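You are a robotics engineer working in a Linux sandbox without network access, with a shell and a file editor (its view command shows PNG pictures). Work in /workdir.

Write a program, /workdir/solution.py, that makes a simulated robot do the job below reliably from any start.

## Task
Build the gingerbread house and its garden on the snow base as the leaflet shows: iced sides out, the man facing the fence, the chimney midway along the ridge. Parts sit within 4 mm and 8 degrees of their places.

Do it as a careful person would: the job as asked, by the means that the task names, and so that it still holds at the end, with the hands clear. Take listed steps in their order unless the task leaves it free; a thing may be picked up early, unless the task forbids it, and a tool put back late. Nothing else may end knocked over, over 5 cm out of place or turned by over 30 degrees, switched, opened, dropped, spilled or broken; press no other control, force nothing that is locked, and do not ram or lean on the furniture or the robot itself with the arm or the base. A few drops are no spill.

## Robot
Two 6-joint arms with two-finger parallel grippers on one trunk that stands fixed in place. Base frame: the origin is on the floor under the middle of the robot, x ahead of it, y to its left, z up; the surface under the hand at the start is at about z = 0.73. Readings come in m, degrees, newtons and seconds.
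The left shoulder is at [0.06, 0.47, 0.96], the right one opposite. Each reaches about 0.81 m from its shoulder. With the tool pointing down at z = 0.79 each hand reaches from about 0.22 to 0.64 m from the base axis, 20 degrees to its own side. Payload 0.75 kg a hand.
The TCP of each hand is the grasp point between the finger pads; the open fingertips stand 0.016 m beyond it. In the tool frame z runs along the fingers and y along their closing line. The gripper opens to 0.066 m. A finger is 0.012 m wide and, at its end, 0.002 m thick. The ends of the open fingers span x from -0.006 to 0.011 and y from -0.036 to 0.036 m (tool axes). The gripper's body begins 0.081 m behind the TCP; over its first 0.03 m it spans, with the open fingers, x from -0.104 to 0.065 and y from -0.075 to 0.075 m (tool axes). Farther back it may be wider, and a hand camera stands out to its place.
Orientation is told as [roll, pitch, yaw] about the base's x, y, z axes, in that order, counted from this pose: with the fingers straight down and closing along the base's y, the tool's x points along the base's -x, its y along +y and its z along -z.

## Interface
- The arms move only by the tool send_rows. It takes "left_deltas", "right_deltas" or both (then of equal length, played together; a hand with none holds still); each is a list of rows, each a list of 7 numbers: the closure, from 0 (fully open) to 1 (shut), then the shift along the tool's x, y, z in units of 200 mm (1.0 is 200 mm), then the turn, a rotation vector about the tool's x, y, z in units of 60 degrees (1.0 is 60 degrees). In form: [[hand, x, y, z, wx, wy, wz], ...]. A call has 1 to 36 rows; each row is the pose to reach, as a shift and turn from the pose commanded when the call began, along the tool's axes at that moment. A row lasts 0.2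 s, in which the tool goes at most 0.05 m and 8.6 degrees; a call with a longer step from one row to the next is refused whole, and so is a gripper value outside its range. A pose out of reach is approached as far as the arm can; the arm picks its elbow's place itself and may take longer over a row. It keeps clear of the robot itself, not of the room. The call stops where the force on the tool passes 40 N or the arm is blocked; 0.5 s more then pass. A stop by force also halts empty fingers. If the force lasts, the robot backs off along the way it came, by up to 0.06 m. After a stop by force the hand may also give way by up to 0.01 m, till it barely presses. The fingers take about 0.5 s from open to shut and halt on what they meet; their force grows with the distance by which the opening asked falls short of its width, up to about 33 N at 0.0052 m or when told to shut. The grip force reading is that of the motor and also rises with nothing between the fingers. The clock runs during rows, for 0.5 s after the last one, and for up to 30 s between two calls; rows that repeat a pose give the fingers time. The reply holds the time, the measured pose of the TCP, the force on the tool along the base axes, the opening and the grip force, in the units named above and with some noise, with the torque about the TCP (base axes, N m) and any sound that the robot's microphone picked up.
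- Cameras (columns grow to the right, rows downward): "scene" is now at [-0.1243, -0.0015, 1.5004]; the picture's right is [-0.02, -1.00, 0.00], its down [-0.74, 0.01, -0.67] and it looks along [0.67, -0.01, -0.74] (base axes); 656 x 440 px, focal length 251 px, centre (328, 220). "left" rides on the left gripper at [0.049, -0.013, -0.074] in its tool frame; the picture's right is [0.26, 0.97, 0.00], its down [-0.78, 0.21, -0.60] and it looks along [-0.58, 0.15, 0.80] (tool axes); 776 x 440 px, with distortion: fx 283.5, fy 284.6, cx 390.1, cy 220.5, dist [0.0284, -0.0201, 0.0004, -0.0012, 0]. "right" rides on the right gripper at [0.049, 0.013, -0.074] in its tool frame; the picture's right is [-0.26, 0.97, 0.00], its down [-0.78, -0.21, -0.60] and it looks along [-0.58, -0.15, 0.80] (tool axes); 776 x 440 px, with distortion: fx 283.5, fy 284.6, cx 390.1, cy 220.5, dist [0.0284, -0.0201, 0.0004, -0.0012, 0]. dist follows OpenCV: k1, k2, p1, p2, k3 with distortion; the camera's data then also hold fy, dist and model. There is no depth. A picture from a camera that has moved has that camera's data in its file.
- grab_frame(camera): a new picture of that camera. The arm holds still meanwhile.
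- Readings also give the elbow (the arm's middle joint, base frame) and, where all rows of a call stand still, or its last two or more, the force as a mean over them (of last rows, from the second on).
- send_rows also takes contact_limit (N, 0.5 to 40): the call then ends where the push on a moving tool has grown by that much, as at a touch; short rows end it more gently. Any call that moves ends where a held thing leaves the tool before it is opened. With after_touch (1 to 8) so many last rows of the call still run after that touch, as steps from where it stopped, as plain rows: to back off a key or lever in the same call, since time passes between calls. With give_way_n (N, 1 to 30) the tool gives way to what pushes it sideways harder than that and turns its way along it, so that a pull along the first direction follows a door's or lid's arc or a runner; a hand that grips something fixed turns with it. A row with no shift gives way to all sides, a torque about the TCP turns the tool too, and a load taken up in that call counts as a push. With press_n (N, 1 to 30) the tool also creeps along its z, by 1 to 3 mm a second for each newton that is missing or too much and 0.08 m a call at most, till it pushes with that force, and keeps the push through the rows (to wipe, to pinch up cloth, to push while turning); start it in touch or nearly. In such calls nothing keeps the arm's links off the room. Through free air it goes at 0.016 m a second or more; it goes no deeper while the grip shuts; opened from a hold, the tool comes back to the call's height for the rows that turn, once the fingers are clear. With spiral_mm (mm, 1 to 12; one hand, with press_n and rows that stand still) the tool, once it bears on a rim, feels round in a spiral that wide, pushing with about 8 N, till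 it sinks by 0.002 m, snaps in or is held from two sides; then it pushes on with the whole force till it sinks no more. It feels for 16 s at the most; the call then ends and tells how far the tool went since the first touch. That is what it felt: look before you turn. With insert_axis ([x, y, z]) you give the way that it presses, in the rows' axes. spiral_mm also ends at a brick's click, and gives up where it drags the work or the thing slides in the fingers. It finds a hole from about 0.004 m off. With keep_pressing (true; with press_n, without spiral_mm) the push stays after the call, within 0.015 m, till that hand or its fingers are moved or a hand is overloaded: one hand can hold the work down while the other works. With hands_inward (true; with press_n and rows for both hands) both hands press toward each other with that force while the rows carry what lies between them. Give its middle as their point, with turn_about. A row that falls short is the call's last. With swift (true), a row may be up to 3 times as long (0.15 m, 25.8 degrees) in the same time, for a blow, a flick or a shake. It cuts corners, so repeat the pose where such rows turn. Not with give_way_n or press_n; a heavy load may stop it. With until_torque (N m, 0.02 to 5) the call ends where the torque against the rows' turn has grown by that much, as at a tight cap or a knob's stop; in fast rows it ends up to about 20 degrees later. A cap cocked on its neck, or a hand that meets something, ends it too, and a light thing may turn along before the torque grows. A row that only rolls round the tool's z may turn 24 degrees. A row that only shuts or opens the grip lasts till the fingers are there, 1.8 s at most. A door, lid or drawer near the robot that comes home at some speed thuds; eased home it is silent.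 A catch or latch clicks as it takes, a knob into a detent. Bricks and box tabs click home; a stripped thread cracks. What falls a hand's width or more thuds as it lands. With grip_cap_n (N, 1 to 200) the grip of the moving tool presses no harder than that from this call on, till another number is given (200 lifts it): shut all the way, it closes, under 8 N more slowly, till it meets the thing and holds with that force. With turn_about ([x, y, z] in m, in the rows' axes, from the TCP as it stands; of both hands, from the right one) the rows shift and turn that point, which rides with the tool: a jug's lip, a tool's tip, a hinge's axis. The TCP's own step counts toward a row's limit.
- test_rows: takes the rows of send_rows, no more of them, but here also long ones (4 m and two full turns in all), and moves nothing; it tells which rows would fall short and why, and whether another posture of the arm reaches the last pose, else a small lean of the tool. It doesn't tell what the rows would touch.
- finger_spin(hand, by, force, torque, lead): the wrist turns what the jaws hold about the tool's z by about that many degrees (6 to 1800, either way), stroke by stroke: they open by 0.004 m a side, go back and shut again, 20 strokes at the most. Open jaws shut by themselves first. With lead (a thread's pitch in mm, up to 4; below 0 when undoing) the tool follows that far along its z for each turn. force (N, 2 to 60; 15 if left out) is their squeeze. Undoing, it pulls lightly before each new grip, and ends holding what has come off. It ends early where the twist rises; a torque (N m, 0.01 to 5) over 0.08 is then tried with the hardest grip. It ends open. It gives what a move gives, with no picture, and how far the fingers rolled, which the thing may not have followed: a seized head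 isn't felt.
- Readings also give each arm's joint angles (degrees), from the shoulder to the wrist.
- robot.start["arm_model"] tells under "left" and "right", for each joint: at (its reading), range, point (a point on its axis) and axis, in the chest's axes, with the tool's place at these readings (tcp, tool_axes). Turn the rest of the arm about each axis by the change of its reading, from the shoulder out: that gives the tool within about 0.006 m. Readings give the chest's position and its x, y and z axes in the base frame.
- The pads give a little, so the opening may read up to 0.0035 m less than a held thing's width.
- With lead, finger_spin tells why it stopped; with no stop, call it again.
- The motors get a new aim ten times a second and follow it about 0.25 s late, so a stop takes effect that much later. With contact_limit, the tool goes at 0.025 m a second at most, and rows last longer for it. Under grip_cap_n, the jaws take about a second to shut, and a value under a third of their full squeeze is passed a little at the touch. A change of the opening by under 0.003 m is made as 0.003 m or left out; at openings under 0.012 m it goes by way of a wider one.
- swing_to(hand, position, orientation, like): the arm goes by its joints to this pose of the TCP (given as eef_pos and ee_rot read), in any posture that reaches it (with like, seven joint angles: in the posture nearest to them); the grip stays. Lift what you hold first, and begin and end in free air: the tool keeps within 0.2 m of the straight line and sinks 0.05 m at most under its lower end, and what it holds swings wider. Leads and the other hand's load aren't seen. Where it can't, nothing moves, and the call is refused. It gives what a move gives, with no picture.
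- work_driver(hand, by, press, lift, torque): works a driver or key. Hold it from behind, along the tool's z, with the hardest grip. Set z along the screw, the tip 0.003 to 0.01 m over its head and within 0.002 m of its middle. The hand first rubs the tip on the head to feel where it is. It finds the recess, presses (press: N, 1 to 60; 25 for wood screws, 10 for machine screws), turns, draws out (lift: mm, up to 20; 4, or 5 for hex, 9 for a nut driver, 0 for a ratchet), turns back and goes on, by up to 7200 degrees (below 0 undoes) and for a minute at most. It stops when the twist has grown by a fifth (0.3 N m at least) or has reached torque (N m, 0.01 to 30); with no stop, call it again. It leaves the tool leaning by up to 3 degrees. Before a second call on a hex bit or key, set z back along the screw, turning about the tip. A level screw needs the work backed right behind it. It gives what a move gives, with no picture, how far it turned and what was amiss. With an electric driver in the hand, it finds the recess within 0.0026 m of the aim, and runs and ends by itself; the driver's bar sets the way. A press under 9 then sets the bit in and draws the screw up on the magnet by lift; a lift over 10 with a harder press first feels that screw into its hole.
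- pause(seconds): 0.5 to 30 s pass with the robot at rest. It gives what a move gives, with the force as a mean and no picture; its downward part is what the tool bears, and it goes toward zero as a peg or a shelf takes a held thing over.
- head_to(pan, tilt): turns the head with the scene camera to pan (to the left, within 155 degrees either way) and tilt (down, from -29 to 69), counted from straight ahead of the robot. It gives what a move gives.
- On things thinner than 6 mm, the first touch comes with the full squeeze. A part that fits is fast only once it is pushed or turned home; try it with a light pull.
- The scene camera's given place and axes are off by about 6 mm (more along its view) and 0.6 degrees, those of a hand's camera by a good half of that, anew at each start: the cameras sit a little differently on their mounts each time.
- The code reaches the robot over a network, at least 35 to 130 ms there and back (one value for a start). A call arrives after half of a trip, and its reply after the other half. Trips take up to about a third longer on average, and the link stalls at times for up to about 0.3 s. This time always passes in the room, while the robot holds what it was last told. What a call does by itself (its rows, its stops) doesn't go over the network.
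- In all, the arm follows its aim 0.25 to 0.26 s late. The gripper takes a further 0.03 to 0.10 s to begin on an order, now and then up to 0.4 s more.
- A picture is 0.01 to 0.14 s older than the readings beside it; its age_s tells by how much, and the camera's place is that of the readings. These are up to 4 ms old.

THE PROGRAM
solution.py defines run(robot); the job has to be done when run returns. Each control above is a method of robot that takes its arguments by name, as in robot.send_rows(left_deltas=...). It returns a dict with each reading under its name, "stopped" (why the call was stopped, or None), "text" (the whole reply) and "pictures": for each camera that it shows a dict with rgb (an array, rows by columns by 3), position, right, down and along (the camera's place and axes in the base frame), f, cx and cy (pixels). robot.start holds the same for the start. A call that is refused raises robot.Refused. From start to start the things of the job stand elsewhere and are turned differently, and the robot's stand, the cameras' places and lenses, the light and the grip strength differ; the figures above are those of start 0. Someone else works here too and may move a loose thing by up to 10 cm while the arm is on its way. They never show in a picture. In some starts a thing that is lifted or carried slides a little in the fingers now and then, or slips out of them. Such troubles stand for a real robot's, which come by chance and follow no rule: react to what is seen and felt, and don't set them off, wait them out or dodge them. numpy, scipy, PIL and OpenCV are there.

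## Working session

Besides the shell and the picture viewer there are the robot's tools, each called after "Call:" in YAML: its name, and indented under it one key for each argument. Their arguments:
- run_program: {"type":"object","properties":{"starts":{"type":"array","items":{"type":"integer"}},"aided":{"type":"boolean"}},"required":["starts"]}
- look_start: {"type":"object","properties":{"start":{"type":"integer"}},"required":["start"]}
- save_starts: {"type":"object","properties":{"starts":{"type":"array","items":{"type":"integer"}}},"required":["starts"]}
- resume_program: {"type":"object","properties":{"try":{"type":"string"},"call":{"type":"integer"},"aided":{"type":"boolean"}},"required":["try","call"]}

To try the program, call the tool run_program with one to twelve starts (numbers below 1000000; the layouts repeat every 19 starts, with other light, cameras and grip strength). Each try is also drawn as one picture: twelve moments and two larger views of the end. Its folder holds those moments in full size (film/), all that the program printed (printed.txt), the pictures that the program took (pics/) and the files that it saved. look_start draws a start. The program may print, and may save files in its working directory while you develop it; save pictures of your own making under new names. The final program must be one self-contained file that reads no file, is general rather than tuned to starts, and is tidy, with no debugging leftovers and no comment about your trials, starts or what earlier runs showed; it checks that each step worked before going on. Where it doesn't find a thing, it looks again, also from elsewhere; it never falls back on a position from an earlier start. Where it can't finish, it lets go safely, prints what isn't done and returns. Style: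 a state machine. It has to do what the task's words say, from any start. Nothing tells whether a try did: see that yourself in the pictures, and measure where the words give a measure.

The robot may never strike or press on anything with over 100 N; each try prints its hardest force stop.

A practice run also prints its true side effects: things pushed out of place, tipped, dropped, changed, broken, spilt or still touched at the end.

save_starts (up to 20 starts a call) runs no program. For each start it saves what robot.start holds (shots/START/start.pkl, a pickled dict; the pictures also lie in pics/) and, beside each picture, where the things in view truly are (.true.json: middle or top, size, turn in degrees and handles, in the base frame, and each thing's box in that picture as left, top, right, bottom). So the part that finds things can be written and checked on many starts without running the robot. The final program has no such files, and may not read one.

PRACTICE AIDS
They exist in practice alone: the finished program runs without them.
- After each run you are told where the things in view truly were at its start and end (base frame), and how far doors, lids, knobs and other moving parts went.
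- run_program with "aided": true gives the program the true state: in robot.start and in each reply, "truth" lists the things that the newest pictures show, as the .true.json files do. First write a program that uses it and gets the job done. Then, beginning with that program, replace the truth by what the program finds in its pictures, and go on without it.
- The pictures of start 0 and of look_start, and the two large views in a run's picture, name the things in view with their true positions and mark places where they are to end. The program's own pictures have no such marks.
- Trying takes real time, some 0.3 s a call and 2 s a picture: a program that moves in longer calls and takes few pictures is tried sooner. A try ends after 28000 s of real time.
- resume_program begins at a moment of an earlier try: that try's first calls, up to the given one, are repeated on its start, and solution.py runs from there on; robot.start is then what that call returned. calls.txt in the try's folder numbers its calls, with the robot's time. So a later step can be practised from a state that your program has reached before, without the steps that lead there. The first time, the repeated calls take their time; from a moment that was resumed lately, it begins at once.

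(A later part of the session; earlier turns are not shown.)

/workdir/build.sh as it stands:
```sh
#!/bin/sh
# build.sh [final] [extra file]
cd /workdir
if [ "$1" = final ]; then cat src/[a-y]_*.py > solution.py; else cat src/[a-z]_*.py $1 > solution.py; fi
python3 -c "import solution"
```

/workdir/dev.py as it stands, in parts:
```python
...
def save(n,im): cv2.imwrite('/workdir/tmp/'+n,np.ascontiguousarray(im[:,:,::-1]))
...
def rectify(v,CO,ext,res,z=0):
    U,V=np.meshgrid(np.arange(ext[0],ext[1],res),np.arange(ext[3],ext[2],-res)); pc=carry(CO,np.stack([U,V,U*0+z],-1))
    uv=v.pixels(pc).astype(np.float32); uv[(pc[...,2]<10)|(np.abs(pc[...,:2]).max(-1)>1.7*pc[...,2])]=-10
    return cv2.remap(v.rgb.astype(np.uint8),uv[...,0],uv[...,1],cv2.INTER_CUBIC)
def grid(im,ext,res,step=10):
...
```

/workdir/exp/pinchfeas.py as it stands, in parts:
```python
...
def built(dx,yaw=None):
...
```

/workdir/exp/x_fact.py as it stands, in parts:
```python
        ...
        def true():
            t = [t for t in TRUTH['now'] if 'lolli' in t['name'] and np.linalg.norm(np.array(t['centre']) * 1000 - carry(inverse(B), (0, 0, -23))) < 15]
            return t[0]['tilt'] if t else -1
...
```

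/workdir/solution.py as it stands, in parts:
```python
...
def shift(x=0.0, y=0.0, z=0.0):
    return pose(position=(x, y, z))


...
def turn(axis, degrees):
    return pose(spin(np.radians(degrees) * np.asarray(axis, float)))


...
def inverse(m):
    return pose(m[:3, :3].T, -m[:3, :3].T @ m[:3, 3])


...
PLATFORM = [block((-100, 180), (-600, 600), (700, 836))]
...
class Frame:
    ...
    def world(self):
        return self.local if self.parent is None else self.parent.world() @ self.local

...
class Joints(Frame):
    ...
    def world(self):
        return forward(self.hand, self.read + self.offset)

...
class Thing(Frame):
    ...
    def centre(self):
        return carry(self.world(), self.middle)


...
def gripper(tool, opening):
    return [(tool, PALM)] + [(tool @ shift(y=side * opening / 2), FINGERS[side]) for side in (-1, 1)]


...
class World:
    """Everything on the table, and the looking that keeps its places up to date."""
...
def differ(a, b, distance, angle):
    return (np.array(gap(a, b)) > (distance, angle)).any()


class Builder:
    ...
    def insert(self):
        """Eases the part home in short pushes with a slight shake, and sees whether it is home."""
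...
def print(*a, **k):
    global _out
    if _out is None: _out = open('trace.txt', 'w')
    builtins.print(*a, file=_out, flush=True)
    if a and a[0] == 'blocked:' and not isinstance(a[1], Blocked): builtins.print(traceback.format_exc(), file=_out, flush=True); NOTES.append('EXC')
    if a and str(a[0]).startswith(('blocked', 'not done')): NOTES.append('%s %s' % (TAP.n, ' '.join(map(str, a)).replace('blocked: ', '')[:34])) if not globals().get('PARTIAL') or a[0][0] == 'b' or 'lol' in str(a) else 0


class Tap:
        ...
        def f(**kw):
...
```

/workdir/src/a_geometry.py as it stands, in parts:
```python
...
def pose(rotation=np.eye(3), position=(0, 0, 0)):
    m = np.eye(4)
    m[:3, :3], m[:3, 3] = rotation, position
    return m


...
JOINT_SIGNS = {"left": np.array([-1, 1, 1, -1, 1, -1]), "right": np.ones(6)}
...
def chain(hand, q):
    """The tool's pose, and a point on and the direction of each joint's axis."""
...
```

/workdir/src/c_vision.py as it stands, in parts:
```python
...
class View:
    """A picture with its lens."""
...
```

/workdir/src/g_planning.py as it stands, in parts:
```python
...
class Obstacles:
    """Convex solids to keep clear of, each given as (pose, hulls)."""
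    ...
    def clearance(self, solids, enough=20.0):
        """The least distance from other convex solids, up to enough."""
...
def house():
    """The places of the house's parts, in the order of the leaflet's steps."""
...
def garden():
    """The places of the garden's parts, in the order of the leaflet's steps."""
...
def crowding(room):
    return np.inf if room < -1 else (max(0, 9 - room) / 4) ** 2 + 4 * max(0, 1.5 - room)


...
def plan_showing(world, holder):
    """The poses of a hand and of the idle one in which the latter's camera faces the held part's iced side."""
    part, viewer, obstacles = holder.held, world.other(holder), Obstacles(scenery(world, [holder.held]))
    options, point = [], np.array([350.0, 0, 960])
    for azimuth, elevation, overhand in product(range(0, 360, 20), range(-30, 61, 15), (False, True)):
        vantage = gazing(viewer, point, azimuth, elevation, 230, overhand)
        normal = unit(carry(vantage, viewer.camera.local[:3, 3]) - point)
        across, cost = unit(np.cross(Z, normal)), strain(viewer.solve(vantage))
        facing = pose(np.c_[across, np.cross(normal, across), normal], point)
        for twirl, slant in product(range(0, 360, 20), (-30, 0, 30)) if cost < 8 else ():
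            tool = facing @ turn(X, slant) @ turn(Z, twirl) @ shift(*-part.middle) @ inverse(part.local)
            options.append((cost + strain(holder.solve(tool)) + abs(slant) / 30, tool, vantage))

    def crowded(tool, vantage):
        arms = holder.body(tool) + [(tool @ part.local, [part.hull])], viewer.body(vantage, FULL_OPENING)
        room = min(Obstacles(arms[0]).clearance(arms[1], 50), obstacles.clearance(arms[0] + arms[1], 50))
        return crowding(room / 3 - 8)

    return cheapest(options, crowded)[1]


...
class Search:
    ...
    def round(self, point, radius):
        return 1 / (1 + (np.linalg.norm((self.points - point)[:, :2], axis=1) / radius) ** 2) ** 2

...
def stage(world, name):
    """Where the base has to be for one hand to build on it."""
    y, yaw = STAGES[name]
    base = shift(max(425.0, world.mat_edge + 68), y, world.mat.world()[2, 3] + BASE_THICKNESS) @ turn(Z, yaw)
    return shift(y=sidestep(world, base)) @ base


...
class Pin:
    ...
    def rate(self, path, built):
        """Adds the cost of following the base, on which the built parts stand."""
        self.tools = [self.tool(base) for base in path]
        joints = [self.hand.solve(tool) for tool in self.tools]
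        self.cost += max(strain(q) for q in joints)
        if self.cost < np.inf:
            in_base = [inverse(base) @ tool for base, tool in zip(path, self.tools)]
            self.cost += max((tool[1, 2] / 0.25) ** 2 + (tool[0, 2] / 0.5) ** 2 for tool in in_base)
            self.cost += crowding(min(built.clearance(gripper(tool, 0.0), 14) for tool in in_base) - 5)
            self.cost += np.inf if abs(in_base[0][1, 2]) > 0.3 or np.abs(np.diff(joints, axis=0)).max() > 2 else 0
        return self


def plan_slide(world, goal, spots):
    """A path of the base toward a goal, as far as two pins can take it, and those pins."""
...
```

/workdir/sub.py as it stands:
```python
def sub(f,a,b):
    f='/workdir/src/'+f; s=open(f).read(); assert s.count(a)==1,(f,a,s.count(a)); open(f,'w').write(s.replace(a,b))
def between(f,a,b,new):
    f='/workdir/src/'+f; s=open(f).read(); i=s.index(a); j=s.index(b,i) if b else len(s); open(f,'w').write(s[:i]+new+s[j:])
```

```bash
cd /workdir && sed -n 95,146p src/a_geometry.py; grep -n "def crowding" -A5 src/g_planning.py; cat > tmp/body2.py <<'E'
import sys,numpy as np
sys.path.insert(0,'/workdir')
import solution as S
for a in ([84.6, 47.6, 81.3, -108.5, 66.3, -55.1],[55.5, 31.2, 114.4, 5.4, 59.9, -35.9],[64.9, 37.6, 100.0, -47.1, 34.9, -81.8]):
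    q=np.radians(a)*S.JOINT_SIGNS['left']
    tool,points,_=S.chain('left',q)
    print(np.round(tool[:3,3]),np.round(points[2:]).tolist())
E
python3 tmp/body2.py
```

```text
    change = adjoint(shift(*place) if np.ndim(place) == 1 else place)
    return change @ doubt @ change.T


# ---------------------------------------------------------------- the arms' kinematics

SHOULDER = {"left": np.array([60.0, 470, 960]), "right": np.array([60.0, -470, 960])}
JOINT_SIGNS = {"left": np.array([-1, 1, 1, -1, 1, -1]), "right": np.ones(6)}
UPPER_ARM, FOREARM, WRIST_TO_TCP = np.array([59.55, 0, 300]), 300.0, 199.7
JOINT_LOW = np.radians([-120, -100, 22, -165, 14, -173])
JOINT_HIGH = np.radians([120, 68, 165, 165, 122, 173])
FINGERS_DOWN = np.diag([-1.0, 1, -1])
FULL_OPENING = 66.0


def chain(hand, q):
    """The tool's pose, and a point on and the direction of each joint's axis."""
    frames = [spin(Z * q[0])]
    for axis, angle in zip((Y, Y, Z, Y, Z), q[1:]):
        frames.append(frames[-1] @ spin(axis * angle))
    elbow = SHOULDER[hand] + frames[1] @ UPPER_ARM
    wrist = elbow + frames[2][:, 2] * FOREARM
    points = np.array([SHOULDER[hand]] * 2 + [elbow] + [wrist] * 3)
    axes = np.array([frame[:, k] for frame, k in zip(frames, (2, 1, 1, 2, 1, 2))])
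    return pose(frames[5], wrist + frames[5][:, 2] * WRIST_TO_TCP), points, axes


def forward(hand, q):
    return chain(hand, q)[0]


def joint_twists(hand, q):
    """The twist of the tool, in the room's axes, for a unit turn of each joint."""
    _, points, axes = chain(hand, q)
    return np.r_[np.cross(points, axes).T, axes.T]


def backward(hand, tool):
    """The joint angles for a pose of the tool, or None beyond the arm's length."""
    wrist = tool[:3, 3] - tool[:3, 2] * WRIST_TO_TCP - SHOULDER[hand]
    upper, kink = np.linalg.norm(UPPER_ARM), np.arctan2(UPPER_ARM[0], UPPER_ARM[2])
    cosine = (wrist @ wrist - upper ** 2 - FOREARM ** 2) / (2 * upper * FOREARM)
    if abs(cosine) > 1:
        return None
    bend, waist = np.arccos(cosine), np.arctan2(wrist[1], wrist[0])
    lift = (np.arctan2(np.hypot(*wrist[:2]), wrist[2]) - kink
            - np.arctan2(FOREARM * np.sin(bend), upper + FOREARM * cosine))
    rest = (spin(Z * waist) @ spin(Y * (lift + bend + kink))).T @ tool[:3, :3]
    return np.array([waist, lift, bend + kink, np.arctan2(rest[1, 2], rest[0, 2]),
                     np.arccos(np.clip(rest[2, 2], -1, 1)), np.arctan2(rest[2, 1], -rest[2, 0])])


312:def crowding(room):
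313-    return np.inf if room < -1 else (max(0, 9 - room) / 4) ** 2 + 4 * max(0, 1.5 - room)
314-
315-
316-def cheapest(options, more):
317-    """The option with the least sum of its first entry and a further cost, which is dear to reckon."""
[ 289. -105.  925.] [[85.0, 209.0, 1118.0], [107.0, -23.0, 930.0], [107.0, -23.0, 930.0], [107.0, -23.0, 930.0]]
[211. 221. 758.] [[177.0, 300.0, 1186.0], [273.0, 160.0, 938.0], [273.0, 160.0, 938.0], [273.0, 160.0, 938.0]]
[342.  66. 766.] [[158.0, 262.0, 1161.0], [243.0, 78.0, 940.0], [243.0, 78.0, 940.0], [243.0, 78.0, 940.0]]
```

```bash
cd /workdir && grep -n "PLATFORM" -A2 src/*.py | head -20; grep -n "def gripper" -B12 -A10 src/g_planning.py src/b_shapes.py | head -70; cat > tmp/body2.py <<'E'
import sys,numpy as np
sys.path.insert(0,'/workdir')
import solution as S
P=S.Obstacles([(np.eye(4),S.PLATFORM)])
for a in ([84.6, 47.6, 81.3, -108.5, 66.3, -55.1],[55.5, 31.2, 114.4, 5.4, 59.9, -35.9],[64.9, 37.6, 100.0, -47.1, 34.9, -81.8]):
    q=np.radians(a)*S.JOINT_SIGNS['left']
    tool,points,_=S.chain('left',q)
    print(np.round(tool[:3,3]),[round(S.Obstacles([(np.eye(4),[h])]).clearance(S.gripper(tool,0.0),100),1) for h in S.PLATFORM])
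E
python3 tmp/body2.py
```

```text
src/b_shapes.py:213:PLATFORM = [block((-100, 180), (-600, 600), (700, 836))]
src/b_shapes.py-214-
src/b_shapes.py-215-# A plate's x runs across it, its y up and its z out of the iced face.
--
src/e_world.py:148:        solids += [solid for hand in self.hands.values() for solid in hand.body()] + [(np.eye(4), PLATFORM)]
src/e_world.py-149-        into = inverse(camera.world())
src/e_world.py-150-        return [(into @ place, pieces) for place, pieces in solids]
--
src/g_planning.py:68:    return [(thing.world(), [thing.hull]) for thing in world.standing_things(but)] + [(np.eye(4), PLATFORM)]
src/g_planning.py-69-
src/g_planning.py-70-
[ 289. -105.  925.] [np.float64(-27.5)]
[211. 221. 758.] [np.float64(6.4)]
[342.  66. 766.] [np.float64(-6.4)]
```

```bash
cd /workdir && sed -n 1,34p src/g_planning.py; sed -n 44,68p src/g_planning.py; sed -n 572,592p src/g_planning.py; cat tmp/sl.py | head -30; cat exp/dry.py | head -50; ls shots | tr '\n' ' '
```

```text
# ---------------------------------------------------------------- planning

def leaned(hand, tool, pivot, most=50.0, elbow=34.0, hinge=None):
    """The pose, leaning toward the shoulder about a point as little as reach asks, and that lean."""
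    axis = unit(np.cross(pivot - SHOULDER[hand.name], Z))
    axis = axis if hinge is None else hinge * np.sign(hinge @ axis)

    def reaches(angle):
        q = backward(hand.name, turn_about(pivot, axis, angle) @ tool)
        return q is not None and np.degrees(q[2]) >= elbow

    low, high = 0.0, 0.0 if reaches(0) else most
    while high - low > 0.2:
        middle = (low + high) / 2
        low, high = (low, middle) if reaches(middle) else (middle, high)
    return turn_about(pivot, axis, high) @ tool, high


def above(hand, point, height, swivel=0.0):
    """A pose that looks down on a point, with the camera on the shoulder's side or swivelled."""
    outward = np.degrees(np.arctan2(*(point - SHOULDER[hand.name])[1::-1]))
    tool = shift(*point + Z * height) @ turn(Z, outward + swivel) @ pose(FINGERS_DOWN)
    return leaned(hand, tool, np.array(point, float), elbow=45.0)[0]


def gazing(hand, point, azimuth, elevation, distance, overhand=False):
    """A pose whose camera sees a point past the finger tips, from under the hand or over it."""
    eye = camera_mount(hand.name)[:3, 3]
    sight = unit(TIP - eye)
    slant = np.degrees(np.arctan2(-sight[0], sight[2])) * (1 if overhand else -1)
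    tool = turn(Z, azimuth) @ turn(Y, elevation - 90 - slant) @ turn(Z, 180 * overhand) @ pose(FINGERS_DOWN)
    return shift(*point) @ tool @ shift(*-eye - distance * sight)


class Obstacles:
    """Convex solids to keep clear of, each given as (pose, hulls)."""

    def __init__(self, solids):
        self.solids = [(inverse(place), hull, carry(place, hull.skin)) for place, hulls in solids for hull in hulls]
        self.bounds = np.array([(skin.min(0), skin.max(0)) for _, _, skin in self.solids])

    def clearance(self, solids, enough=20.0):
        """The least distance from other convex solids, up to enough."""
        least = enough
        for place, hulls in solids:
            into = inverse(place)
            for hull in hulls:
                corners = carry(place, hull.corners)
                apart = np.maximum(self.bounds[:, 0] - corners.max(0), corners.min(0) - self.bounds[:, 1])
                for k in np.flatnonzero(apart.max(1) < least):
                    frame, other, skin = self.solids[k]
                    least = min(least, hull.distance(carry(into, skin)).min(),
                                other.distance(carry(frame, corners)).min())
        return least


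def scenery(world, but=()):
    """All that stands on the table now."""
    return [(thing.world(), [thing.hull]) for thing in world.standing_things(but)] + [(np.eye(4), PLATFORM)]
    """How far along y the base has to go from a pose to be clear of both racks."""
    low, high = (pick(carry(world.racks[name].world(), world.racks[name].hull.corners)[:, 1])
                 for pick, name in ((max, "garden rack"), (min, "plate rack")))
    half = carry(base, world.base.hull.corners)[:, 1].max() - base[1, 3] + 8
    return np.clip(base[1, 3], low + half, high - half) - base[1, 3]


def stage(world, name):
    """Where the base has to be for one hand to build on it."""
    y, yaw = STAGES[name]
    base = shift(max(425.0, world.mat_edge + 68), y, world.mat.world()[2, 3] + BASE_THICKNESS) @ turn(Z, yaw)
    return shift(y=sidestep(world, base)) @ base


def slide_path(world, start, goal, swing):
    """Poses of the base on its way to a goal's position, turning by a swing and keeping between the racks."""
    shares = np.linspace(0, 1, int(max(abs(swing) / 4, gap(start, goal)[0] / 9)) + 2)
    straight = [shift(*(goal - start)[:2, 3] * k) @ start @ turn(Z, swing * k) for k in shares]
    return [shift(y=sidestep(world, base) * min(1, 6 * k)) @ base for k, base in zip(shares, straight)]


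import sys; sys.path.insert(0,'/workdir')
from dev import *
np.set_printoptions(precision=0,suppress=True,linewidth=200)
for run in sys.argv[1:]:
    R=Run(run); st=R.L['states']; C=R.calls; print('==',run)
    def pos(n,step,name):
        while 0<n<=len(C):
            t=[t for t in C[n-1][2].get('truth') or [] if name in t['name']] if C[n-1][0]=='grab_frame' else []
            if t: return np.r_[np.array(t[0]['centre'][:2])*1000,t[0]['yaw']]
            n+=step
        return np.zeros(3)
    for k,s in enumerate(st[:-1]):
        if s[0]!='slide_base': continue
        a,b=s[2],st[k+1][2]
        both=[n for n in range(a+1,b+1) if 'left_deltas' in C[n-1][1] and 'right_deltas' in C[n-1][1]][:-1]
        F=[np.array([C[n-1][2][h+'_contact_force'] for h in HANDS]) for n in both]
        print(a,'base',pos(a,-1,'snow'),pos(b,-1,'snow'),'man moved',pos(b,-1,'bread man')-pos(a,-1,'bread man'),*['%d z%s h%s'%(n,f[:,2],np.linalg.norm(f[:,:2],axis=1)) for n,f in zip(both,F)],st[k+1][0])
"""Dry run on a kinematic fake robot with perfect, stubbed vision.  dry.py dx [extra file]"""
import sys,os,pickle,time; sys.path.insert(0,'/workdir'); os.chdir('/workdir/tmp')
import solution as S; from solution import *
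from builtins import print
S0=pickle.load(open('/workdir/shots/2/start.pkl','rb'))
dx=float(sys.argv[1]); yaw=float(sys.argv[2]) if len(sys.argv)>2 else -117
S.lag=lambda hand,q,way: np.zeros(6)
class Fake:
    Refused=KeyError
    def __init__(s):
        s.q={h:read_joints(S0,h) for h in HANDS}; s.o=dict.fromkeys(HANDS,66.); s.t=0; s.g=dict.fromkeys(HANDS,False); s.start=dict(s.rep(),pictures=S0['pictures'])
    def rep(s):
        r=dict(stopped=None,text='',t=s.t)
        for h in HANDS:
            M=forward(h,s.q[h]); r[h+'_eef_pos']=M[:3,3]/1000; r[h+'_ee_rot']=Rotation.from_matrix(M[:3,:3]@FINGERS_DOWN).as_euler('xyz',degrees=True)
            r[h+'_joint angles']=np.insert(np.degrees(s.q[h]*JOINT_SIGNS[h]),2,0); r[h+'_opening']=s.o[h]/1000; r[h+'_contact_force']=np.zeros(3); r[h+'_gripper_force']=10.0*s.g[h]
        return r
    def send_rows(s,**k):
        for h in HANDS:
            if h+'_deltas' in k:
                c=prev=forward(h,s.q[h]); rows=k[h+'_deltas']; s.t+=0.2*len(rows)+.5
                for r in rows:
                    M=c@from_twist(np.array(r[1:])*np.repeat([200,np.radians(60)],3)); d=gap(prev,M); prev=M
                    if d[0]>50 or d[1]>8.6: print('STEP',d)
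                    q=backward(h,M)
                    if joint_margin(q)<-4: print('RANGE',h,None if q is None else np.degrees(q).round())
                s.q[h]=q; want=66*(1-r[0])
                if 'grip_cap_n' in k: s.o[h]=B[0].world.hands[h].grasp.width; s.g[h]=True
                elif want>s.o[h] or not s.g[h]: s.o[h]=want; s.g[h]=False
        return s.rep()
    def head_to(s,**k): return s.rep()
    def pause(s,**k): return s.rep()
    def grab_frame(s,camera):
        p=dict(S0['pictures'][camera])
        if camera!='scene':
            C=forward(camera,s.q[camera])@camera_mount(camera); p.update(position=C[:3,3]/1000,right=C[:3,0],down=C[:3,1],along=C[:3,2])
        return dict(s.rep(),pictures={camera:p})
B=[]
S.DRY=True
def observe(self,sights,thing,*a,**k): return 20.0
def hunt(self,sights,thing,*a,**k):
    if thing is self.base: self.mat.local=shift(484+dx,32,738); thing.local=shift(-35,-35,16)@turn(Z,yaw)
    return 20.0
World.observe=observe; World.hunt=hunt; World.calibrate=lambda *a: True
World.match=lambda *a: SimpleNamespace(evidence=20.0)
class FakeClues:
    def __init__(s,w,sight): s.view=sight.view; s.camera=sight.camera.world(); s.solids=w.surroundings(sight.camera)
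    def blobs(s,c,l): return [(500,B[0].part.centre())]
World.clues=lambda w,sight: FakeClues(w,sight)
LYING=len(sys.argv)>3
0 1 10 11 12 13 14 15 16 17 18 2 3 4 5 6 7 8 9 
```

```bash
cd /workdir && cp solution.py tmp/sol_before.py && cat > tmp/e.py <<'E'
import sys; sys.path.insert(0,'/workdir')
from sub import *
sub('g_planning.py','''            self.cost += crowding(min(built.clearance(gripper(tool, 0.0), 14) for tool in in_base) - 5)
''','''            self.cost += crowding(min(built.clearance(gripper(tool, 0.0), 14) for tool in in_base) - 5)
            self.cost += crowding(min(TRUNK.clearance(gripper(tool, 0.0)) for tool in self.tools) - 10)
''')
sub('g_planning.py','''def scenery(world, but=()):''','''TRUNK = Obstacles([(np.eye(4), PLATFORM)])


def scenery(world, but=()):''')
sub('g_planning.py','np.array([350.0, 0, 960])','np.array([max(350.0, world.mat_edge + 50), 0, 960])')
E
python3 tmp/e.py && ./build.sh && cat > tmp/slplan.py <<'E'
import sys,json,glob,importlib,numpy as np,time
sys.path.insert(0,'/workdir'); sys.path.insert(0,'/workdir/tmp')
np.set_printoptions(precision=0,suppress=True,linewidth=200)
import solution as B
import pickle
T=json.load(open(glob.glob('/workdir/shots/9/pics/*scene*.true.json')[0]))
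print(type(T), [ (t['name'],t.get('centre') or t.get('top'),t.get('yaw')) for t in (T if isinstance(T,list) else T['things'])][:30])
E
python3 tmp/slplan.py | cut -c1-1500; sed -n 108,130p src/e_world.py; grep -n "MAT_SIZE\|STAGES =" src/*.py | head -4; cat dev.py | head -40
```

```text
<class 'dict'> [('snow base', [0.5, 0.067, 0.746], 6.0), ('gingerbread side wall', [0.357, 0.335, 0.776], -90.0), ('gingerbread side wall', [0.409, 0.335, 0.776], -90.0), ('gingerbread front gable', [0.617, 0.335, 0.797], -90.0), ('gingerbread back gable', [0.565, 0.335, 0.797], -90.0), ('gingerbread roof panel', [0.461, 0.335, 0.784], -90.0), ('gingerbread roof panel', [0.513, 0.335, 0.784], -90.0), ('gingerbread chimney', [0.567, -0.325, 0.773], -90.0), ('forked tree half', [0.432, -0.235, 0.771], -90.0), ('pointed tree half', [0.497, -0.235, 0.774], -90.0), ('forked tree half', [0.432, -0.325, 0.771], -90.0), ('pointed tree half', [0.497, -0.325, 0.774], -90.0), ('gingerbread fence', [0.367, -0.231, 0.76], -90.0), ('gingerbread fence', [0.367, -0.329, 0.76], -90.0), ('gingerbread man', [0.562, -0.223, 0.771], -90.0), ('red lollipop', [0.649, -0.316, 0.759], 101.0)]

    def __init__(self):
        self.belief, self.rng = Belief(), np.random.default_rng(0)
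        self.hands = {name: Hand(self.belief, name) for name in HANDS}
        self.head = SimpleNamespace(view=None, camera=Frame(self.belief, None, np.eye(4), spread(6, 0.6)))
        top = TABLE_HEIGHT + MAT_THICKNESS
        mat = [Slab(rectangle(0, 0, *MAT_SIZE), -MAT_THICKNESS, 0, MAT, step=8)]
        self.mat = Thing(self.belief, "mat", mat, None, shift(470, 30, top), spread((70, 30, 3), (0.1, 0.1, 3)))
        self.base = Thing(self.belief, "base", base_shape(), self.mat, shift(z=BASE_THICKNESS), lying(80, 30))
        self.base.located, self.mat_edge = False, np.inf
        self.racks = {name: Thing(self.belief, name, pieces, self.mat, local, lying(3, 1))
                      for name, (local, pieces) in RACKS.items()}
        self.parts = [Part(self.belief, kind, self.racks[rack], local) for kind, rack, local in PACKING]
        self.things = [self.mat, self.base, *self.racks.values(), *self.parts]
        self.table, self.backdrop = (
            Thing(self.belief, name, [Slab(outline, -30, high, WOOD, step=80)], self.mat, np.eye(4), spread(0, 0))
            for name, outline, high in (("table", rectangle(0, 0, 900, 1500), -MAT_THICKNESS),
                                        ("backdrop", rectangle(MAT_SIZE[0] / 2 + 200, 0, 160, 1500), 260)))

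    def other(self, hand):
        return next(other for other in self.hands.values() if other is not hand)

    def holder(self):
src/e_world.py:37:TABLE_HEIGHT, MAT_SIZE, MAT_THICKNESS, BASE_THICKNESS = 730.0, (314, 842), 8.0, 16.0
src/e_world.py:114:        mat = [Slab(rectangle(0, 0, *MAT_SIZE), -MAT_THICKNESS, 0, MAT, step=8)]
src/e_world.py:125:                                        ("backdrop", rectangle(MAT_SIZE[0] / 2 + 200, 0, 160, 1500), 260)))
src/g_planning.py:571:STAGES = {"left": (112.0, -90.0), "right": (0.0, -38.0)}
import glob,pickle,time,os
_d=os.path.dirname(os.path.abspath(__file__))
for _f in sorted(glob.glob(_d+'/src/[a-z]_*.py')): exec(compile(open(_f).read(),_f,'exec'))
np.set_printoptions(precision=2,suppress=True,linewidth=200)
def save(n,im): cv2.imwrite('/workdir/tmp/'+n,np.ascontiguousarray(im[:,:,::-1]))
def canvas(view,k=2): return cv2.resize(view.rgb.astype(np.uint8),None,fx=k,fy=k,interpolation=cv2.INTER_CUBIC)
def draw(im,m,k=2):
    px=m.outline.project(m.place)[0]; fit=getattr(m,'fitting',np.zeros(len(px),bool))
    if len(fit)!=len(px): fit=np.zeros(len(px),bool)
    for p,f in zip(px,fit): cv2.circle(im,tuple(int(v) for v in np.rint(((p+.5)*k-.5)*8)),8,(0,255,0) if f else (255,0,255),-1,cv2.LINE_AA,3)
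def tile(ims,nc,flip=False):
    ims=[np.ascontiguousarray(i[::-1,::-1]) if flip else i for i in ims]
    while len(ims)%nc: ims.append(ims[0]*0)
    return np.vstack([np.hstack(ims[r:r+nc]) for r in range(0,len(ims),nc)])
def info(m): return 'q%.2f s%.0f/%.0f z%.1f'%(m.quality,m.support,m.expected_support,getattr(m,'surprise',-1))
def brief(M): return np.r_[M[:3,3],np.degrees(to_twist(M)[3:])]
def rectify(v,CO,ext,res,z=0):
    U,V=np.meshgrid(np.arange(ext[0],ext[1],res),np.arange(ext[3],ext[2],-res)); pc=carry(CO,np.stack([U,V,U*0+z],-1))
    uv=v.pixels(pc).astype(np.float32); uv[(pc[...,2]<10)|(np.abs(pc[...,:2]).max(-1)>1.7*pc[...,2])]=-10
    return cv2.remap(v.rgb.astype(np.uint8),uv[...,0],uv[...,1],cv2.INTER_CUBIC)
def grid(im,ext,res,step=10):
    im=np.ascontiguousarray(im); o=im.copy()
    for u in np.arange(np.ceil(ext[0]/step)*step,ext[1],step):
        x=int(round((u-ext[0])/res)); cv2.line(o,(x,0),(x,9999),(0,255,255),1)
        for a in (im,o): cv2.putText(a,'%d'%u,(x+2,12),0,0.4,(255,255,0),1)
    for w in np.arange(np.ceil(ext[2]/step)*step,ext[3],step):
        y=int(round((ext[3]-w)/res)); cv2.line(o,(0,y),(9999,y),(0,255,255),1)
        for a in (im,o): cv2.putText(a,'%d'%w,(2,y-2),0,0.4,(255,255,0),1)
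    return cv2.addWeighted(im,0.7,o,0.3,0)
import json
class Run:
    def __init__(s,name):
        s.name=name; s.L=pickle.load(open(f'/workdir/runs/{name}/log.pkl','rb')); s.calls=s.L['calls']; s.obs=s.L['obs']
        fs=sorted([f for f in glob.glob(f'/workdir/runs/{name}/pics/*.png') if '/000_' not in f],key=lambda f:int(f.split('/')[-1].split('_')[0]))
        s.files=dict(zip([i+1 for i,c in enumerate(s.calls) if c[0]=='grab_frame'][::-1],fs[::-1]))
    def camera(s,n): return s.calls[n-1][1]['camera']
    def picture(s,n): return dict(s.calls[n-1][2]['pictures'][s.camera(n)],rgb=cv2.imread(s.files[n])[:,:,::-1] if n in s.files else np.zeros((440,656 if s.camera(n)=="scene" else 776,3)))
    def view(s,n): return View(s.picture(n))
    def state(s,n): return [x for x in s.L['states'] if x[2]<n][-1][:2]
    def snaps(s): return list(s.L['snaps'])
```

```bash
cd /workdir && grep -n "def plan_handover" -B22 -A42 src/g_planning.py; cat > tmp/slplan.py <<'E'
import sys,json,glob,importlib,numpy as np,time
sys.path.insert(0,'/workdir'); sys.path.insert(0,'/workdir/tmp')
np.set_printoptions(precision=0,suppress=True,linewidth=200)
import solution as B, sol_before as A
for n in range(19):
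    T=json.load(open(glob.glob(f'/workdir/shots/{n}/pics/*scene*.true.json')[0]))['things']
    g=lambda k:[t for t in T if k in t['name']][0]
    b=g('snow'); fg=g('front gable'); out=[]
    for S in (A,B):
        w=S.World(); part=[p for p in w.parts if p.name=='front gable'][0]
        d=np.array(fg['centre'])*1000-part.centre(); w.mat.local=S.shift(d[0],d[1],0)@w.mat.local
        w.base.local=S.inverse(w.mat.world())@S.shift(b['centre'][0]*1000,b['centre'][1]*1000,754)@S.turn(S.Z,b['yaw'])
        w.mat_edge=w.mat.world()[0,3]-157; spots=S.house()+S.garden(); log=[]
        for hand in ('left','right'):
            for k in range(4):
                if not S.differ(w.base.world(),S.stage(w,hand),22,8): break
                try: path,pins=S.plan_slide(w,S.stage(w,hand),spots)
                except S.NoWay: log.append('NOWAY'); break
                log.append('%s%.0f(%.0f)'%(hand[0],sum(p.cost for p in pins),min(B.TRUNK.clearance(B.gripper(t,0.0),40) for p in pins for t in p.tools)))
                w.base.local=S.inverse(w.mat.world())@path[-1]
        out.append(' '.join(log))
    print(n,'edge %.0f'%w.mat_edge,out[0],'|',out[1] if out[1]!=out[0] else 'same',flush=True)
E
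timeout 550 python3 tmp/slplan.py
```

```text
371-    rated = [(grasp.cost + placing(world, hand, spot, grasp, obstacles)[0], grasp) for grasp in grasps(spot)]
372-    return sorted((entry for entry in rated if entry[0] < np.inf), key=lambda entry: entry[0])
373-
374-
375-def plan_pick(world, part, spot, obstacles):
376-    """The cheapest way to take a part, as its cost and (hand, grasp); a final grasp if one will do."""
377-    def direct(hand, grasp):
378-        cost = squeezing_in(hand, part, grasp, obstacles)
379-        return cost + placing(world, hand, spot, grasp, obstacles)[0] if cost < np.inf else cost
380-
381-    def rated(some):
382-        return [(reaching(hand, part, grasp) + world.rng.random() * spot.tries, hand, grasp)
383-                for hand, grasp in product(world.hands.values(), some)]
384-
385-    best = cheapest(rated(grasps(spot)), direct)
386-    if best[0] < 25 or not any(final_grasps(world, hand, spot, obstacles) for hand in world.hands.values()):
387-        return best
388-    some = ball_grasps(part) if part.name == "lollipop" else edge_grasps(part) + face_grasps(part)
389-    cost, found = cheapest(rated(some), lambda hand, grasp: squeezing_in(hand, part, grasp, obstacles))
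390-    return min(best, (cost + 25, found), key=lambda entry: entry[0])
391-
392-
393:def plan_handover(world, giver, spot, obstacles):
394-    """The other hand's grasp of the held part, and the pose in which the part is held out to it."""
395-    part, taker = giver.held, world.other(giver)
396-    hold = Grasp(inverse(part.local), giver.grasp.width, 0.0, giver.grasp.opening - giver.grasp.width)
397-
398-    def clash(holding, grasp):
399-        return crowding(holding.clearance(grasp.sweep(), 15) / 1.5 - 2)
400-
401-    def taking_back(grasp):
402-        following = Obstacles(grasp.sweep())
403-        cost = cheapest(givers[:24], lambda final: clash(following, final))[0]
404-        return cost if part.name == "lollipop" else min(25, cost)
405-
406-    takers, givers = (final_grasps(world, hand, spot, obstacles) for hand in (taker, giver))
407-    holding = Obstacles(hold.sweep())
408-    options = [(cost + clash(holding, grasp), grasp) for cost, grasp in takers]
409-    for grasp in face_grasps(part) if takers or givers else ():
410-        cost = grasp.cost + clash(holding, grasp) + 8
411-        if cost < np.inf:
412-            options.append((cost + taking_back(grasp), grasp))
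413-
414-    def meeting(grasp, place):
415-        arms = giver.body(place @ hold.tool), taker.body(place @ grasp.tool @ shift(z=-20))
416-        rooms = [Obstacles(arms[k]).clearance(arms[1 - k][-1:], 45) for k in (0, 1)]
417-        return crowding(min(*rooms, obstacles.clearance(arms[0] + arms[1], 45)) / 3 - 6)
418-
419-    def effort(hand, tool, *backs):
420-        return sum(strain(hand.solve(tool @ shift(z=-back))) for back in backs)
421-
422-    places = [pose(rotation, world.rng.uniform((290, -130, 890), (400, 130, 1030))) @ shift(*-part.middle)
423-              for rotation in Rotation.random(1200, random_state=world.rng).as_matrix()]
424-    places = [(effort(giver, place @ hold.tool, 0) + (place[2, 3] - 890) / 70, place) for place in places]
425-    places = [(cost + effort(giver, place @ hold.tool, 50), place) for cost, place in places if cost < 8]
426-    meetings = [(cost + more + effort(taker, place @ grasp.tool, 0, 70), grasp, place)
427-                for cost, grasp in sorted(options, key=lambda entry: entry[0])[:8] for more, place in places]
428-    return cheapest(meetings, meeting)[1]
429-
430-
431-def plan_showing(world, holder):
432-    """The poses of a hand and of the idle one in which the latter's camera faces the held part's iced side."""
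433-    part, viewer, obstacles = holder.held, world.other(holder), Obstacles(scenery(world, [holder.held]))
434-    options, point = [], np.array([max(350.0, world.mat_edge + 50), 0, 960])
435-    for azimuth, elevation, overhand in product(range(0, 360, 20), range(-30, 61, 15), (False, True)):
0 edge 325 l4(40) l4(-1) l5(33) r2(40) | l4(40) l5(24) l4(40) r2(40)
1 edge 375 l1(40) r2(40) | same
2 edge 325 l1(40) r2(40) | same
3 edge 377 l7(40) l4(27) l7(40) r2(40) | same
4 edge 375 l1(40) r2(40) | same
5 edge 325 l5(21) r2(40) | same
6 edge 325 l1(40) r2(40) | same
7 edge 225 l1(40) r2(40) | same
8 edge 325 l4(40) r2(40) | same
9 edge 325 l8(-28) l7(33) r2(40) | l10(18) l4(40) r2(40)
10 edge 325 l3(40) r2(40) | same
11 edge 325 l5(40) r2(40) | same
12 edge 325 l1(40) r2(40) | same
13 edge 275 l4(-9) r2(40) | l1(16) l1(40) r2(40)
14 edge 325 l13(0) l1(40) r2(40) | l13(16) l1(40) r2(40)
15 edge 225 l1(40) r2(40) | same
16 edge 324 l1(40) r2(40) | same
17 edge 275 l1(40) r2(40) | same
18 edge 325 l4(40) r2(40) | same
```

```bash
cd /workdir && cat > tmp/edge.py <<'E'
import sys; sys.path.insert(0,'/workdir')
from dev import *
ims=[]
for n in (1,0,7):
    st=pickle.load(open(f'/workdir/shots/{n}/start.pkl','rb')); v=View(st['pictures']['scene'])
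    ext=(100,750,-500,500)
    ims.append(grid(rectify(v,inverse(v.stated),ext,1.6,730),ext,1.6,50))
save('m.png',np.hstack(ims))
E
python3 tmp/edge.py
```

```text
(no output)
```

View /workdir/tmp/m.png

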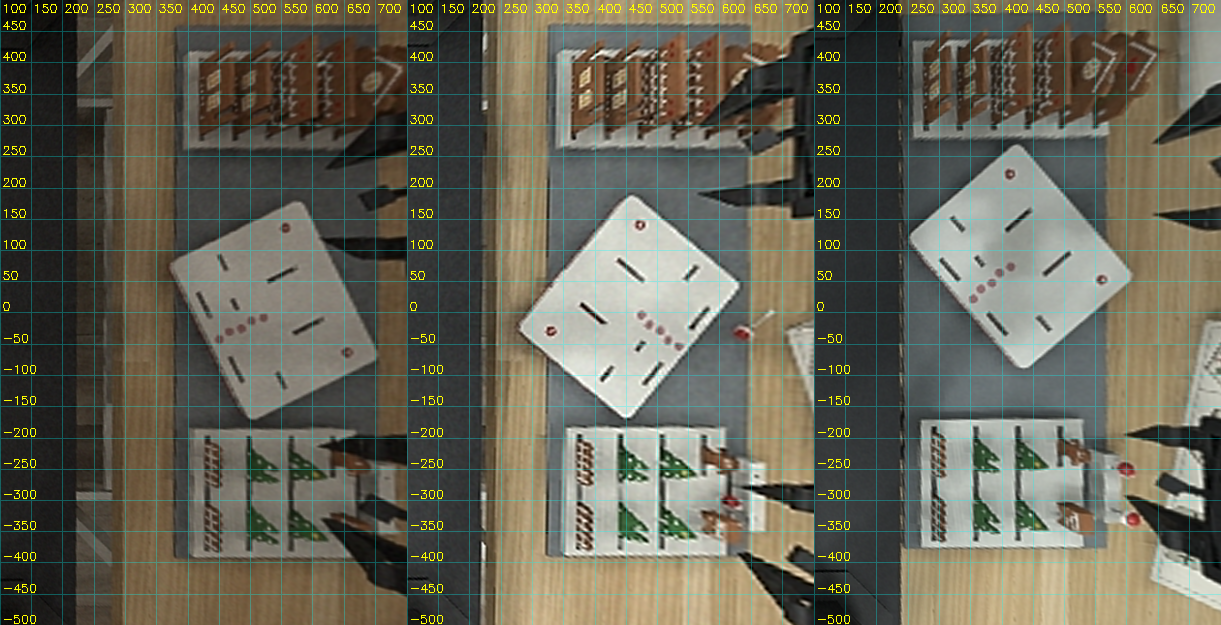

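```bash
cd /workdir && cat > tmp/e.py <<'E'
import sys; sys.path.insert(0,'/workdir')
from sub import *
sub('g_planning.py','''    places = [pose(rotation, world.rng.uniform((290, -130, 890), (400, 130, 1030))) @ shift(*-part.middle)
''','''    corner = np.array([max(290, world.mat_edge - 35), -130, 890])
    places = [pose(rotation, world.rng.uniform(corner, corner + (110, 260, 140))) @ shift(*-part.middle)
''')
E
python3 tmp/e.py && ./build.sh && (timeout 280 python3 exp/dry.py 50 -117 1 2>&1 | tail -12 | cut -c1-200 > tmp/d1.txt & timeout 280 python3 exp/dry.py 0 6 1 2>&1 | tail -12 | cut -c1-200 > tmp/d2.txt; wait; cat tmp/d1.txt; echo; cat tmp/d2.txt)
```

```text
NOTES 442 hand lolli; 456 hand lolli; 561 not done: left lollipop
OFF [] calls 562 t 729.1 real 79 cpu 79

STEP (np.float64(50.787446234327724), np.float64(1.3614486078969654))
STEP (np.float64(53.70071603324114), np.float64(1.386224850756466))
STEP (np.float64(56.54542557514887), np.float64(1.4210908339968307))
STEP (np.float64(59.26732389054772), np.float64(1.4650183605683516))
STEP (np.float64(61.81583555506723), np.float64(1.516858667447984))
STEP (np.float64(64.14459534853155), np.float64(1.5754234777567353))
STEP (np.float64(66.2118897803606), np.float64(1.6395472203888577))
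STEP (np.float64(67.98103737166898), np.float64(1.7081284278346531))
STEP (np.float64(69.42072270071236), np.float64(1.7801528684368937))
STEP (np.float64(70.5052894770597), np.float64(1.8547028986230503))
NOTES 484 hand lolli
OFF [] calls 587 t 793.5 real 42 cpu 43
```

```bash
cd /workdir && ls runs/053_start244 runs/053_start244/film | head -40; grep -n "both_faces" src/*.py
```

```text
runs/053_start244:
calls.txt
film
film.png
log.pkl
pics
printed.txt
solution.py
trace.txt

runs/053_start244/film:
00_0s.png
01_50s.png
02_103s.png
03_163s.png
04_242s.png
05_354s.png
06_534s.png
07_628s.png
08_728s.png
09_827s.png
10_987s.png
11_1054s.png
src/b_shapes.py:51:    def __init__(self, outline, low, high, colour, holes=(), marks=(), both_faces=False,
src/b_shapes.py:63:        self.lower = self.upper if both_faces else self.painted(blank, [(colour, outline), *voids])
src/b_shapes.py:68:            self.add_line(np.array(ring, float), step, (low, high)[not both_faces:], True)
src/b_shapes.py:251:    return plate(outline, marks=marks, both_faces=not front)
src/b_shapes.py:271:    return plate(outline, GREEN, marks=marks, both_faces=True)
src/b_shapes.py:287:    return plate(outline, marks=marks + [(WHITE, rectangle(0, 16, 61, 3.3))], both_faces=True)
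src/b_shapes.py:294:                 marks=[(WHITE, rectangle(*joint)) for joint in joints], both_faces=True)]
src/b_shapes.py:299:    band = Slab(disc(0, 0, 11.5, 32), -3, 3, WHITE, marks=[(RED, disc(0, 0, 10.5, 32))], both_faces=True)
```

```bash
cd /workdir && sed -n 50,90p exp/dry.py; timeout 280 python3 exp/dry.py 0 6 1 2>&1 | cut -c1-160 > tmp/d2.txt;  grep -n -v "^STEP" tmp/d2.txt | tail -20; grep -c STEP tmp/d2.txt; ls tmp/trace.txt
```

```text
LYING=len(sys.argv)>3
def identify(w, part, clues, near, berths):
    if LYING and part.name=='lollipop':
        k=[p for p in w.parts if p.name=='lollipop'].index(part)
        part.settle(w.mat,(shift(185,-330,3.5)@turn(Z,70) if k else shift(140,-225,11.5)@turn(Z,-100))@turn(Y,81),spread(1,1))
    part.strayed=True
    return 20.0
World.identify=identify
old=getattr(S,'dev_setup',lambda b: None)
def setup(b): B.append(b); return old(b)
S.dev_setup=setup
S.run(Fake())
11:NOTES 484 hand lolli
12:OFF [] calls 587 t 793.5 real 37 cpu 41
10
tmp/trace.txt
```

```bash
cd /workdir && sed -i "s/if d\[0\]>50 or d\[1\]>8.6: print('STEP',d)/if d[0]>50 or d[1]>8.6: print('STEP',np.round(d),h,len(rows),np.degrees(backward(h,M)).round(),[f.name for f in __import__('traceback').extract_stack()][-7:-3])/" exp/dry.py && (timeout 280 python3 exp/dry.py 0 6 1 2>&1 | cut -c1-200 | head -12; grep -n "^[A-Z_]* \[" tmp/trace.txt | tail -32 | cut -c1-60 | tr '\n' ';')
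```

```text
STEP [51.  1.] left 16 [-14.   2.  94.   5.  83. -18.] ['slide_base', 'drag', 'play', 'send']
STEP [54.  1.] left 16 [-20.   9.  88.   7.  81. -25.] ['slide_base', 'drag', 'play', 'send']
STEP [57.  1.] left 16 [-26.  16.  83.   8.  79. -31.] ['slide_base', 'drag', 'play', 'send']
STEP [59.  1.] left 16 [-31.  22.  78.   9.  78. -38.] ['slide_base', 'drag', 'play', 'send']
STEP [62.  2.] left 16 [-37.  29.  72.  10.  76. -44.] ['slide_base', 'drag', 'play', 'send']
STEP [64.  2.] left 16 [-43.  36.  67.  11.  75. -51.] ['slide_base', 'drag', 'play', 'send']
STEP [66.  2.] left 16 [-49.  42.  61.  12.  73. -57.] ['slide_base', 'drag', 'play', 'send']
STEP [68.  2.] left 16 [-54.  49.  56.  13.  72. -64.] ['slide_base', 'drag', 'play', 'send']
STEP [69.  2.] left 16 [-60.  56.  51.  14.  70. -71.] ['slide_base', 'drag', 'play', 'send']
STEP [71.  2.] left 16 [-66.  62.  45.  15.  68. -77.] ['slide_base', 'drag', 'play', 'send']
NOTES 484 hand lolli
OFF [] calls 587 t 793.5 real 37 cpu 41
342:APPROACH [left lollipop] call 486 t=678 real=32 cpu=34;343:GRIP [left lollipop] call 492 t=685 real=32 cpu=34;345:STEER [left lollipop] call 499 t=691 real=32 cpu=34;346:BRING [left lollipop] call 499 t=691 real=32 cpu=34;347:POST [left lollipop] call 502 t=701 real=34 cpu=38;349:ALIGN [left lollipop] call 505 t=702 real=34 cpu=38;354:BALANCE [left lollipop] call 512 t=707 real=34 cpu=38;364:RELEASE [left lollipop] call 520 t=713 real=34 cpu=38;366:INSPECT [left lollipop] call 522 t=716 real=34 cpu=38;368:CHOOSE [left lollipop] call 524 t=716 real=34 cpu=38;370:APPROACH [left fence] call 524 t=716 real=34 cpu=38;371:GRIP [left fence] call 528 t=721 real=34 cpu=38;373:STEER [left fence] call 533 t=726 real=34 cpu=38;374:BRING [left fence] call 533 t=726 real=34 cpu=38;375:POST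 [left fence] call 535 t=729 real=34 cpu=38;377:ALIGN [left fence] call 539 t=737 real=35 cpu=39;381:INSERT [left fence] call 543 t=739 real=35 cpu=39;387:RELEASE [left fence] call 547 t=743 real=35 cpu=39;388:INSPECT [left fence] call 549 t=746 real=35 cpu=39;390:CHOOSE [left fence] call 551 t=746 real=35 cpu=39;392:APPROACH [right fence] call 551 t=746 real=35 cpu=39;393:GRIP [right fence] call 556 t=750 real=35 cpu=39;395:STEER [right fence] call 561 t=756 real=35 cpu=39;396:BRING [right fence] call 561 t=756 real=35 cpu=39;397:POST [right fence] call 563 t=759 real=35 cpu=39;399:ALIGN [right fence] call 566 t=766 real=36 cpu=39;403:INSERT [right fence] call 570 t=768 real=36 cpu=39;409:RELEASE [right fence] call 574 t=772 real=36 cpu=40;410:INSPECT [right fence] call 576 t=775 real=36 cpu=40;412:CHOOSE [right fence] call 578 t=775 real=36 cpu=40;413:REVIEW [None] call 578 t=775 real=36 cpu=40;415:FINISH [None] call 584 t=786 real=37 cpu=41;
```

```bash
cd /workdir && grep -n "^def route" -A48 src/g_planning.py; grep -n "def body" -A14 src/e_world.py; grep -n "^def gripper" -A10 src/*.py
```

```text
74:def route(rig, hand, goal):
75-    """A joint path to a pose that keeps the arm and its load clear, no higher than need be."""
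76-    start, other = hand.tool.world(), rig.world.other(hand)
77-    things, other_arm = Obstacles(scenery(rig.world, [hand.held])), Obstacles(other.body())
78-    berth = 8 if other.held else 20
79-
80-    def room(tool):
81-        solids = hand.body(tool) + ([(tool @ hand.held.local, [hand.held.hull])] if hand.held else [])
82-        return min(things.clearance(solids), other_arm.clearance(solids, 20 + berth) - berth)
83-
84-    def risk(path):
85-        """Whether a path touches something, and how much room it lacks for comfort."""
86-        lacks = []
87-        for tool in (hand.tool_at(q) for q in paced(hand.name, path, 12.0)):
88-            near = [(free, np.linalg.norm(tool[:2, 3] - end[:2, 3])) for end, free in ends]
89-            least = min([2.0] + [free - 4 + 0.1 * away for free, away in near])
90-            comfort = min([16.0] + [free - 1.5 + 0.25 * away for free, away in near])
91-            lacks.append(np.array([least, comfort]) - room(tool))
92-        touch, lack = np.max(lacks, axis=0)
93-        return touch > 0, lack
94-
95-    def via(tool, height, inward):
96-        if not height:
97-            return tool
98-        aside = inward * unit((SHOULDER[hand.name] - tool[:3, 3]) * (1, 1, 0))
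99-        tool = shift(*aside + Z * max(0, height - tool[2, 3])) @ tool
100-        return leaned(hand, tool, tool[:3, 3], elbow=26.0)[0]
101-
102-    if joint_margin(hand.solve(goal)) < -3:
103-        raise NoWay("out of reach")
104-    if not other.held and other_arm.clearance(hand.body(goal), berth) < berth:
105-        raise NoWay("the other arm is in the way")
106-    ends, options = [(start, room(start)), (goal, room(goal))], []
107-    heights = min(start[2, 3], goal[2, 3]) + np.arange(30, 300, 30)
108-    for leave, arrive, height in [(0, 0, 0), *product((0, 130), (0, 130), heights)]:
109-        try:
110-            path = rig.line(hand, via(start, height, leave))
111-            last = rig.line(hand, goal, start=via(goal, height, arrive))
112-        except NoWay:
113-            continue
114-        path += list(np.linspace(path[-1], last[0], 12)[1:-1]) + last
115-        if min(joint_margin(q) for q in path) > min(-3, joint_margin(path[0]) - 1):
116-            touches, lack = risk(path)
117-            options.append((touches, lack + (leave + arrive) / 130, len(options), path))
118-            if not touches and lack <= 0 or height == heights[-1] and min(options)[:2] < (False, 5):
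119-                break
120-    if not options or min(options)[0]:
121-        raise NoWay("no clear way")
122-    return min(options)[3]
96:    def body(self, tool=None, opening=None):
97-        """The solids of the gripper and the forearm: as they are now, or for a pose of the tool."""
98-        tool = self.tool.world() if tool is None else tool
99-        solids, q = gripper(tool, self.opening if opening is None else opening), backward(self.name, tool)
100-        if q is not None:
101-            _, points, axes = chain(self.name, q)
102-            solids.append((pose(np.c_[np.cross(axes[2], axes[3]), axes[2], axes[3]], points[3]), ARM))
103-        return solids
104-
105-
106-class World:
107-    """Everything on the table, and the looking that keeps its places up to date."""
108-
109-    def __init__(self):
110-        self.belief, self.rng = Belief(), np.random.default_rng(0)
src/e_world.py:54:def gripper(tool, opening):
src/e_world.py-55-    return [(tool, PALM)] + [(tool @ shift(y=side * opening / 2), FINGERS[side]) for side in (-1, 1)]
src/e_world.py-56-
src/e_world.py-57-
src/e_world.py-58-class Part(Thing):
src/e_world.py-59-    """A piece of the kit. A lollipop is loose in its block and rolls, so it is always looked for."""
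src/e_world.py-60-
src/e_world.py-61-    def __init__(self, belief, kind, rack, local):
src/e_world.py-62-        super().__init__(belief, kind, SHAPES[kind], rack, local, spread(0.8, 1.2))
src/e_world.py-63-        self.radius = np.linalg.norm(self.hull.corners - self.middle, axis=1).max()
src/e_world.py-64-        self.colour = RED if kind == "lollipop" else GREEN if "tree" in kind else BROWN
```

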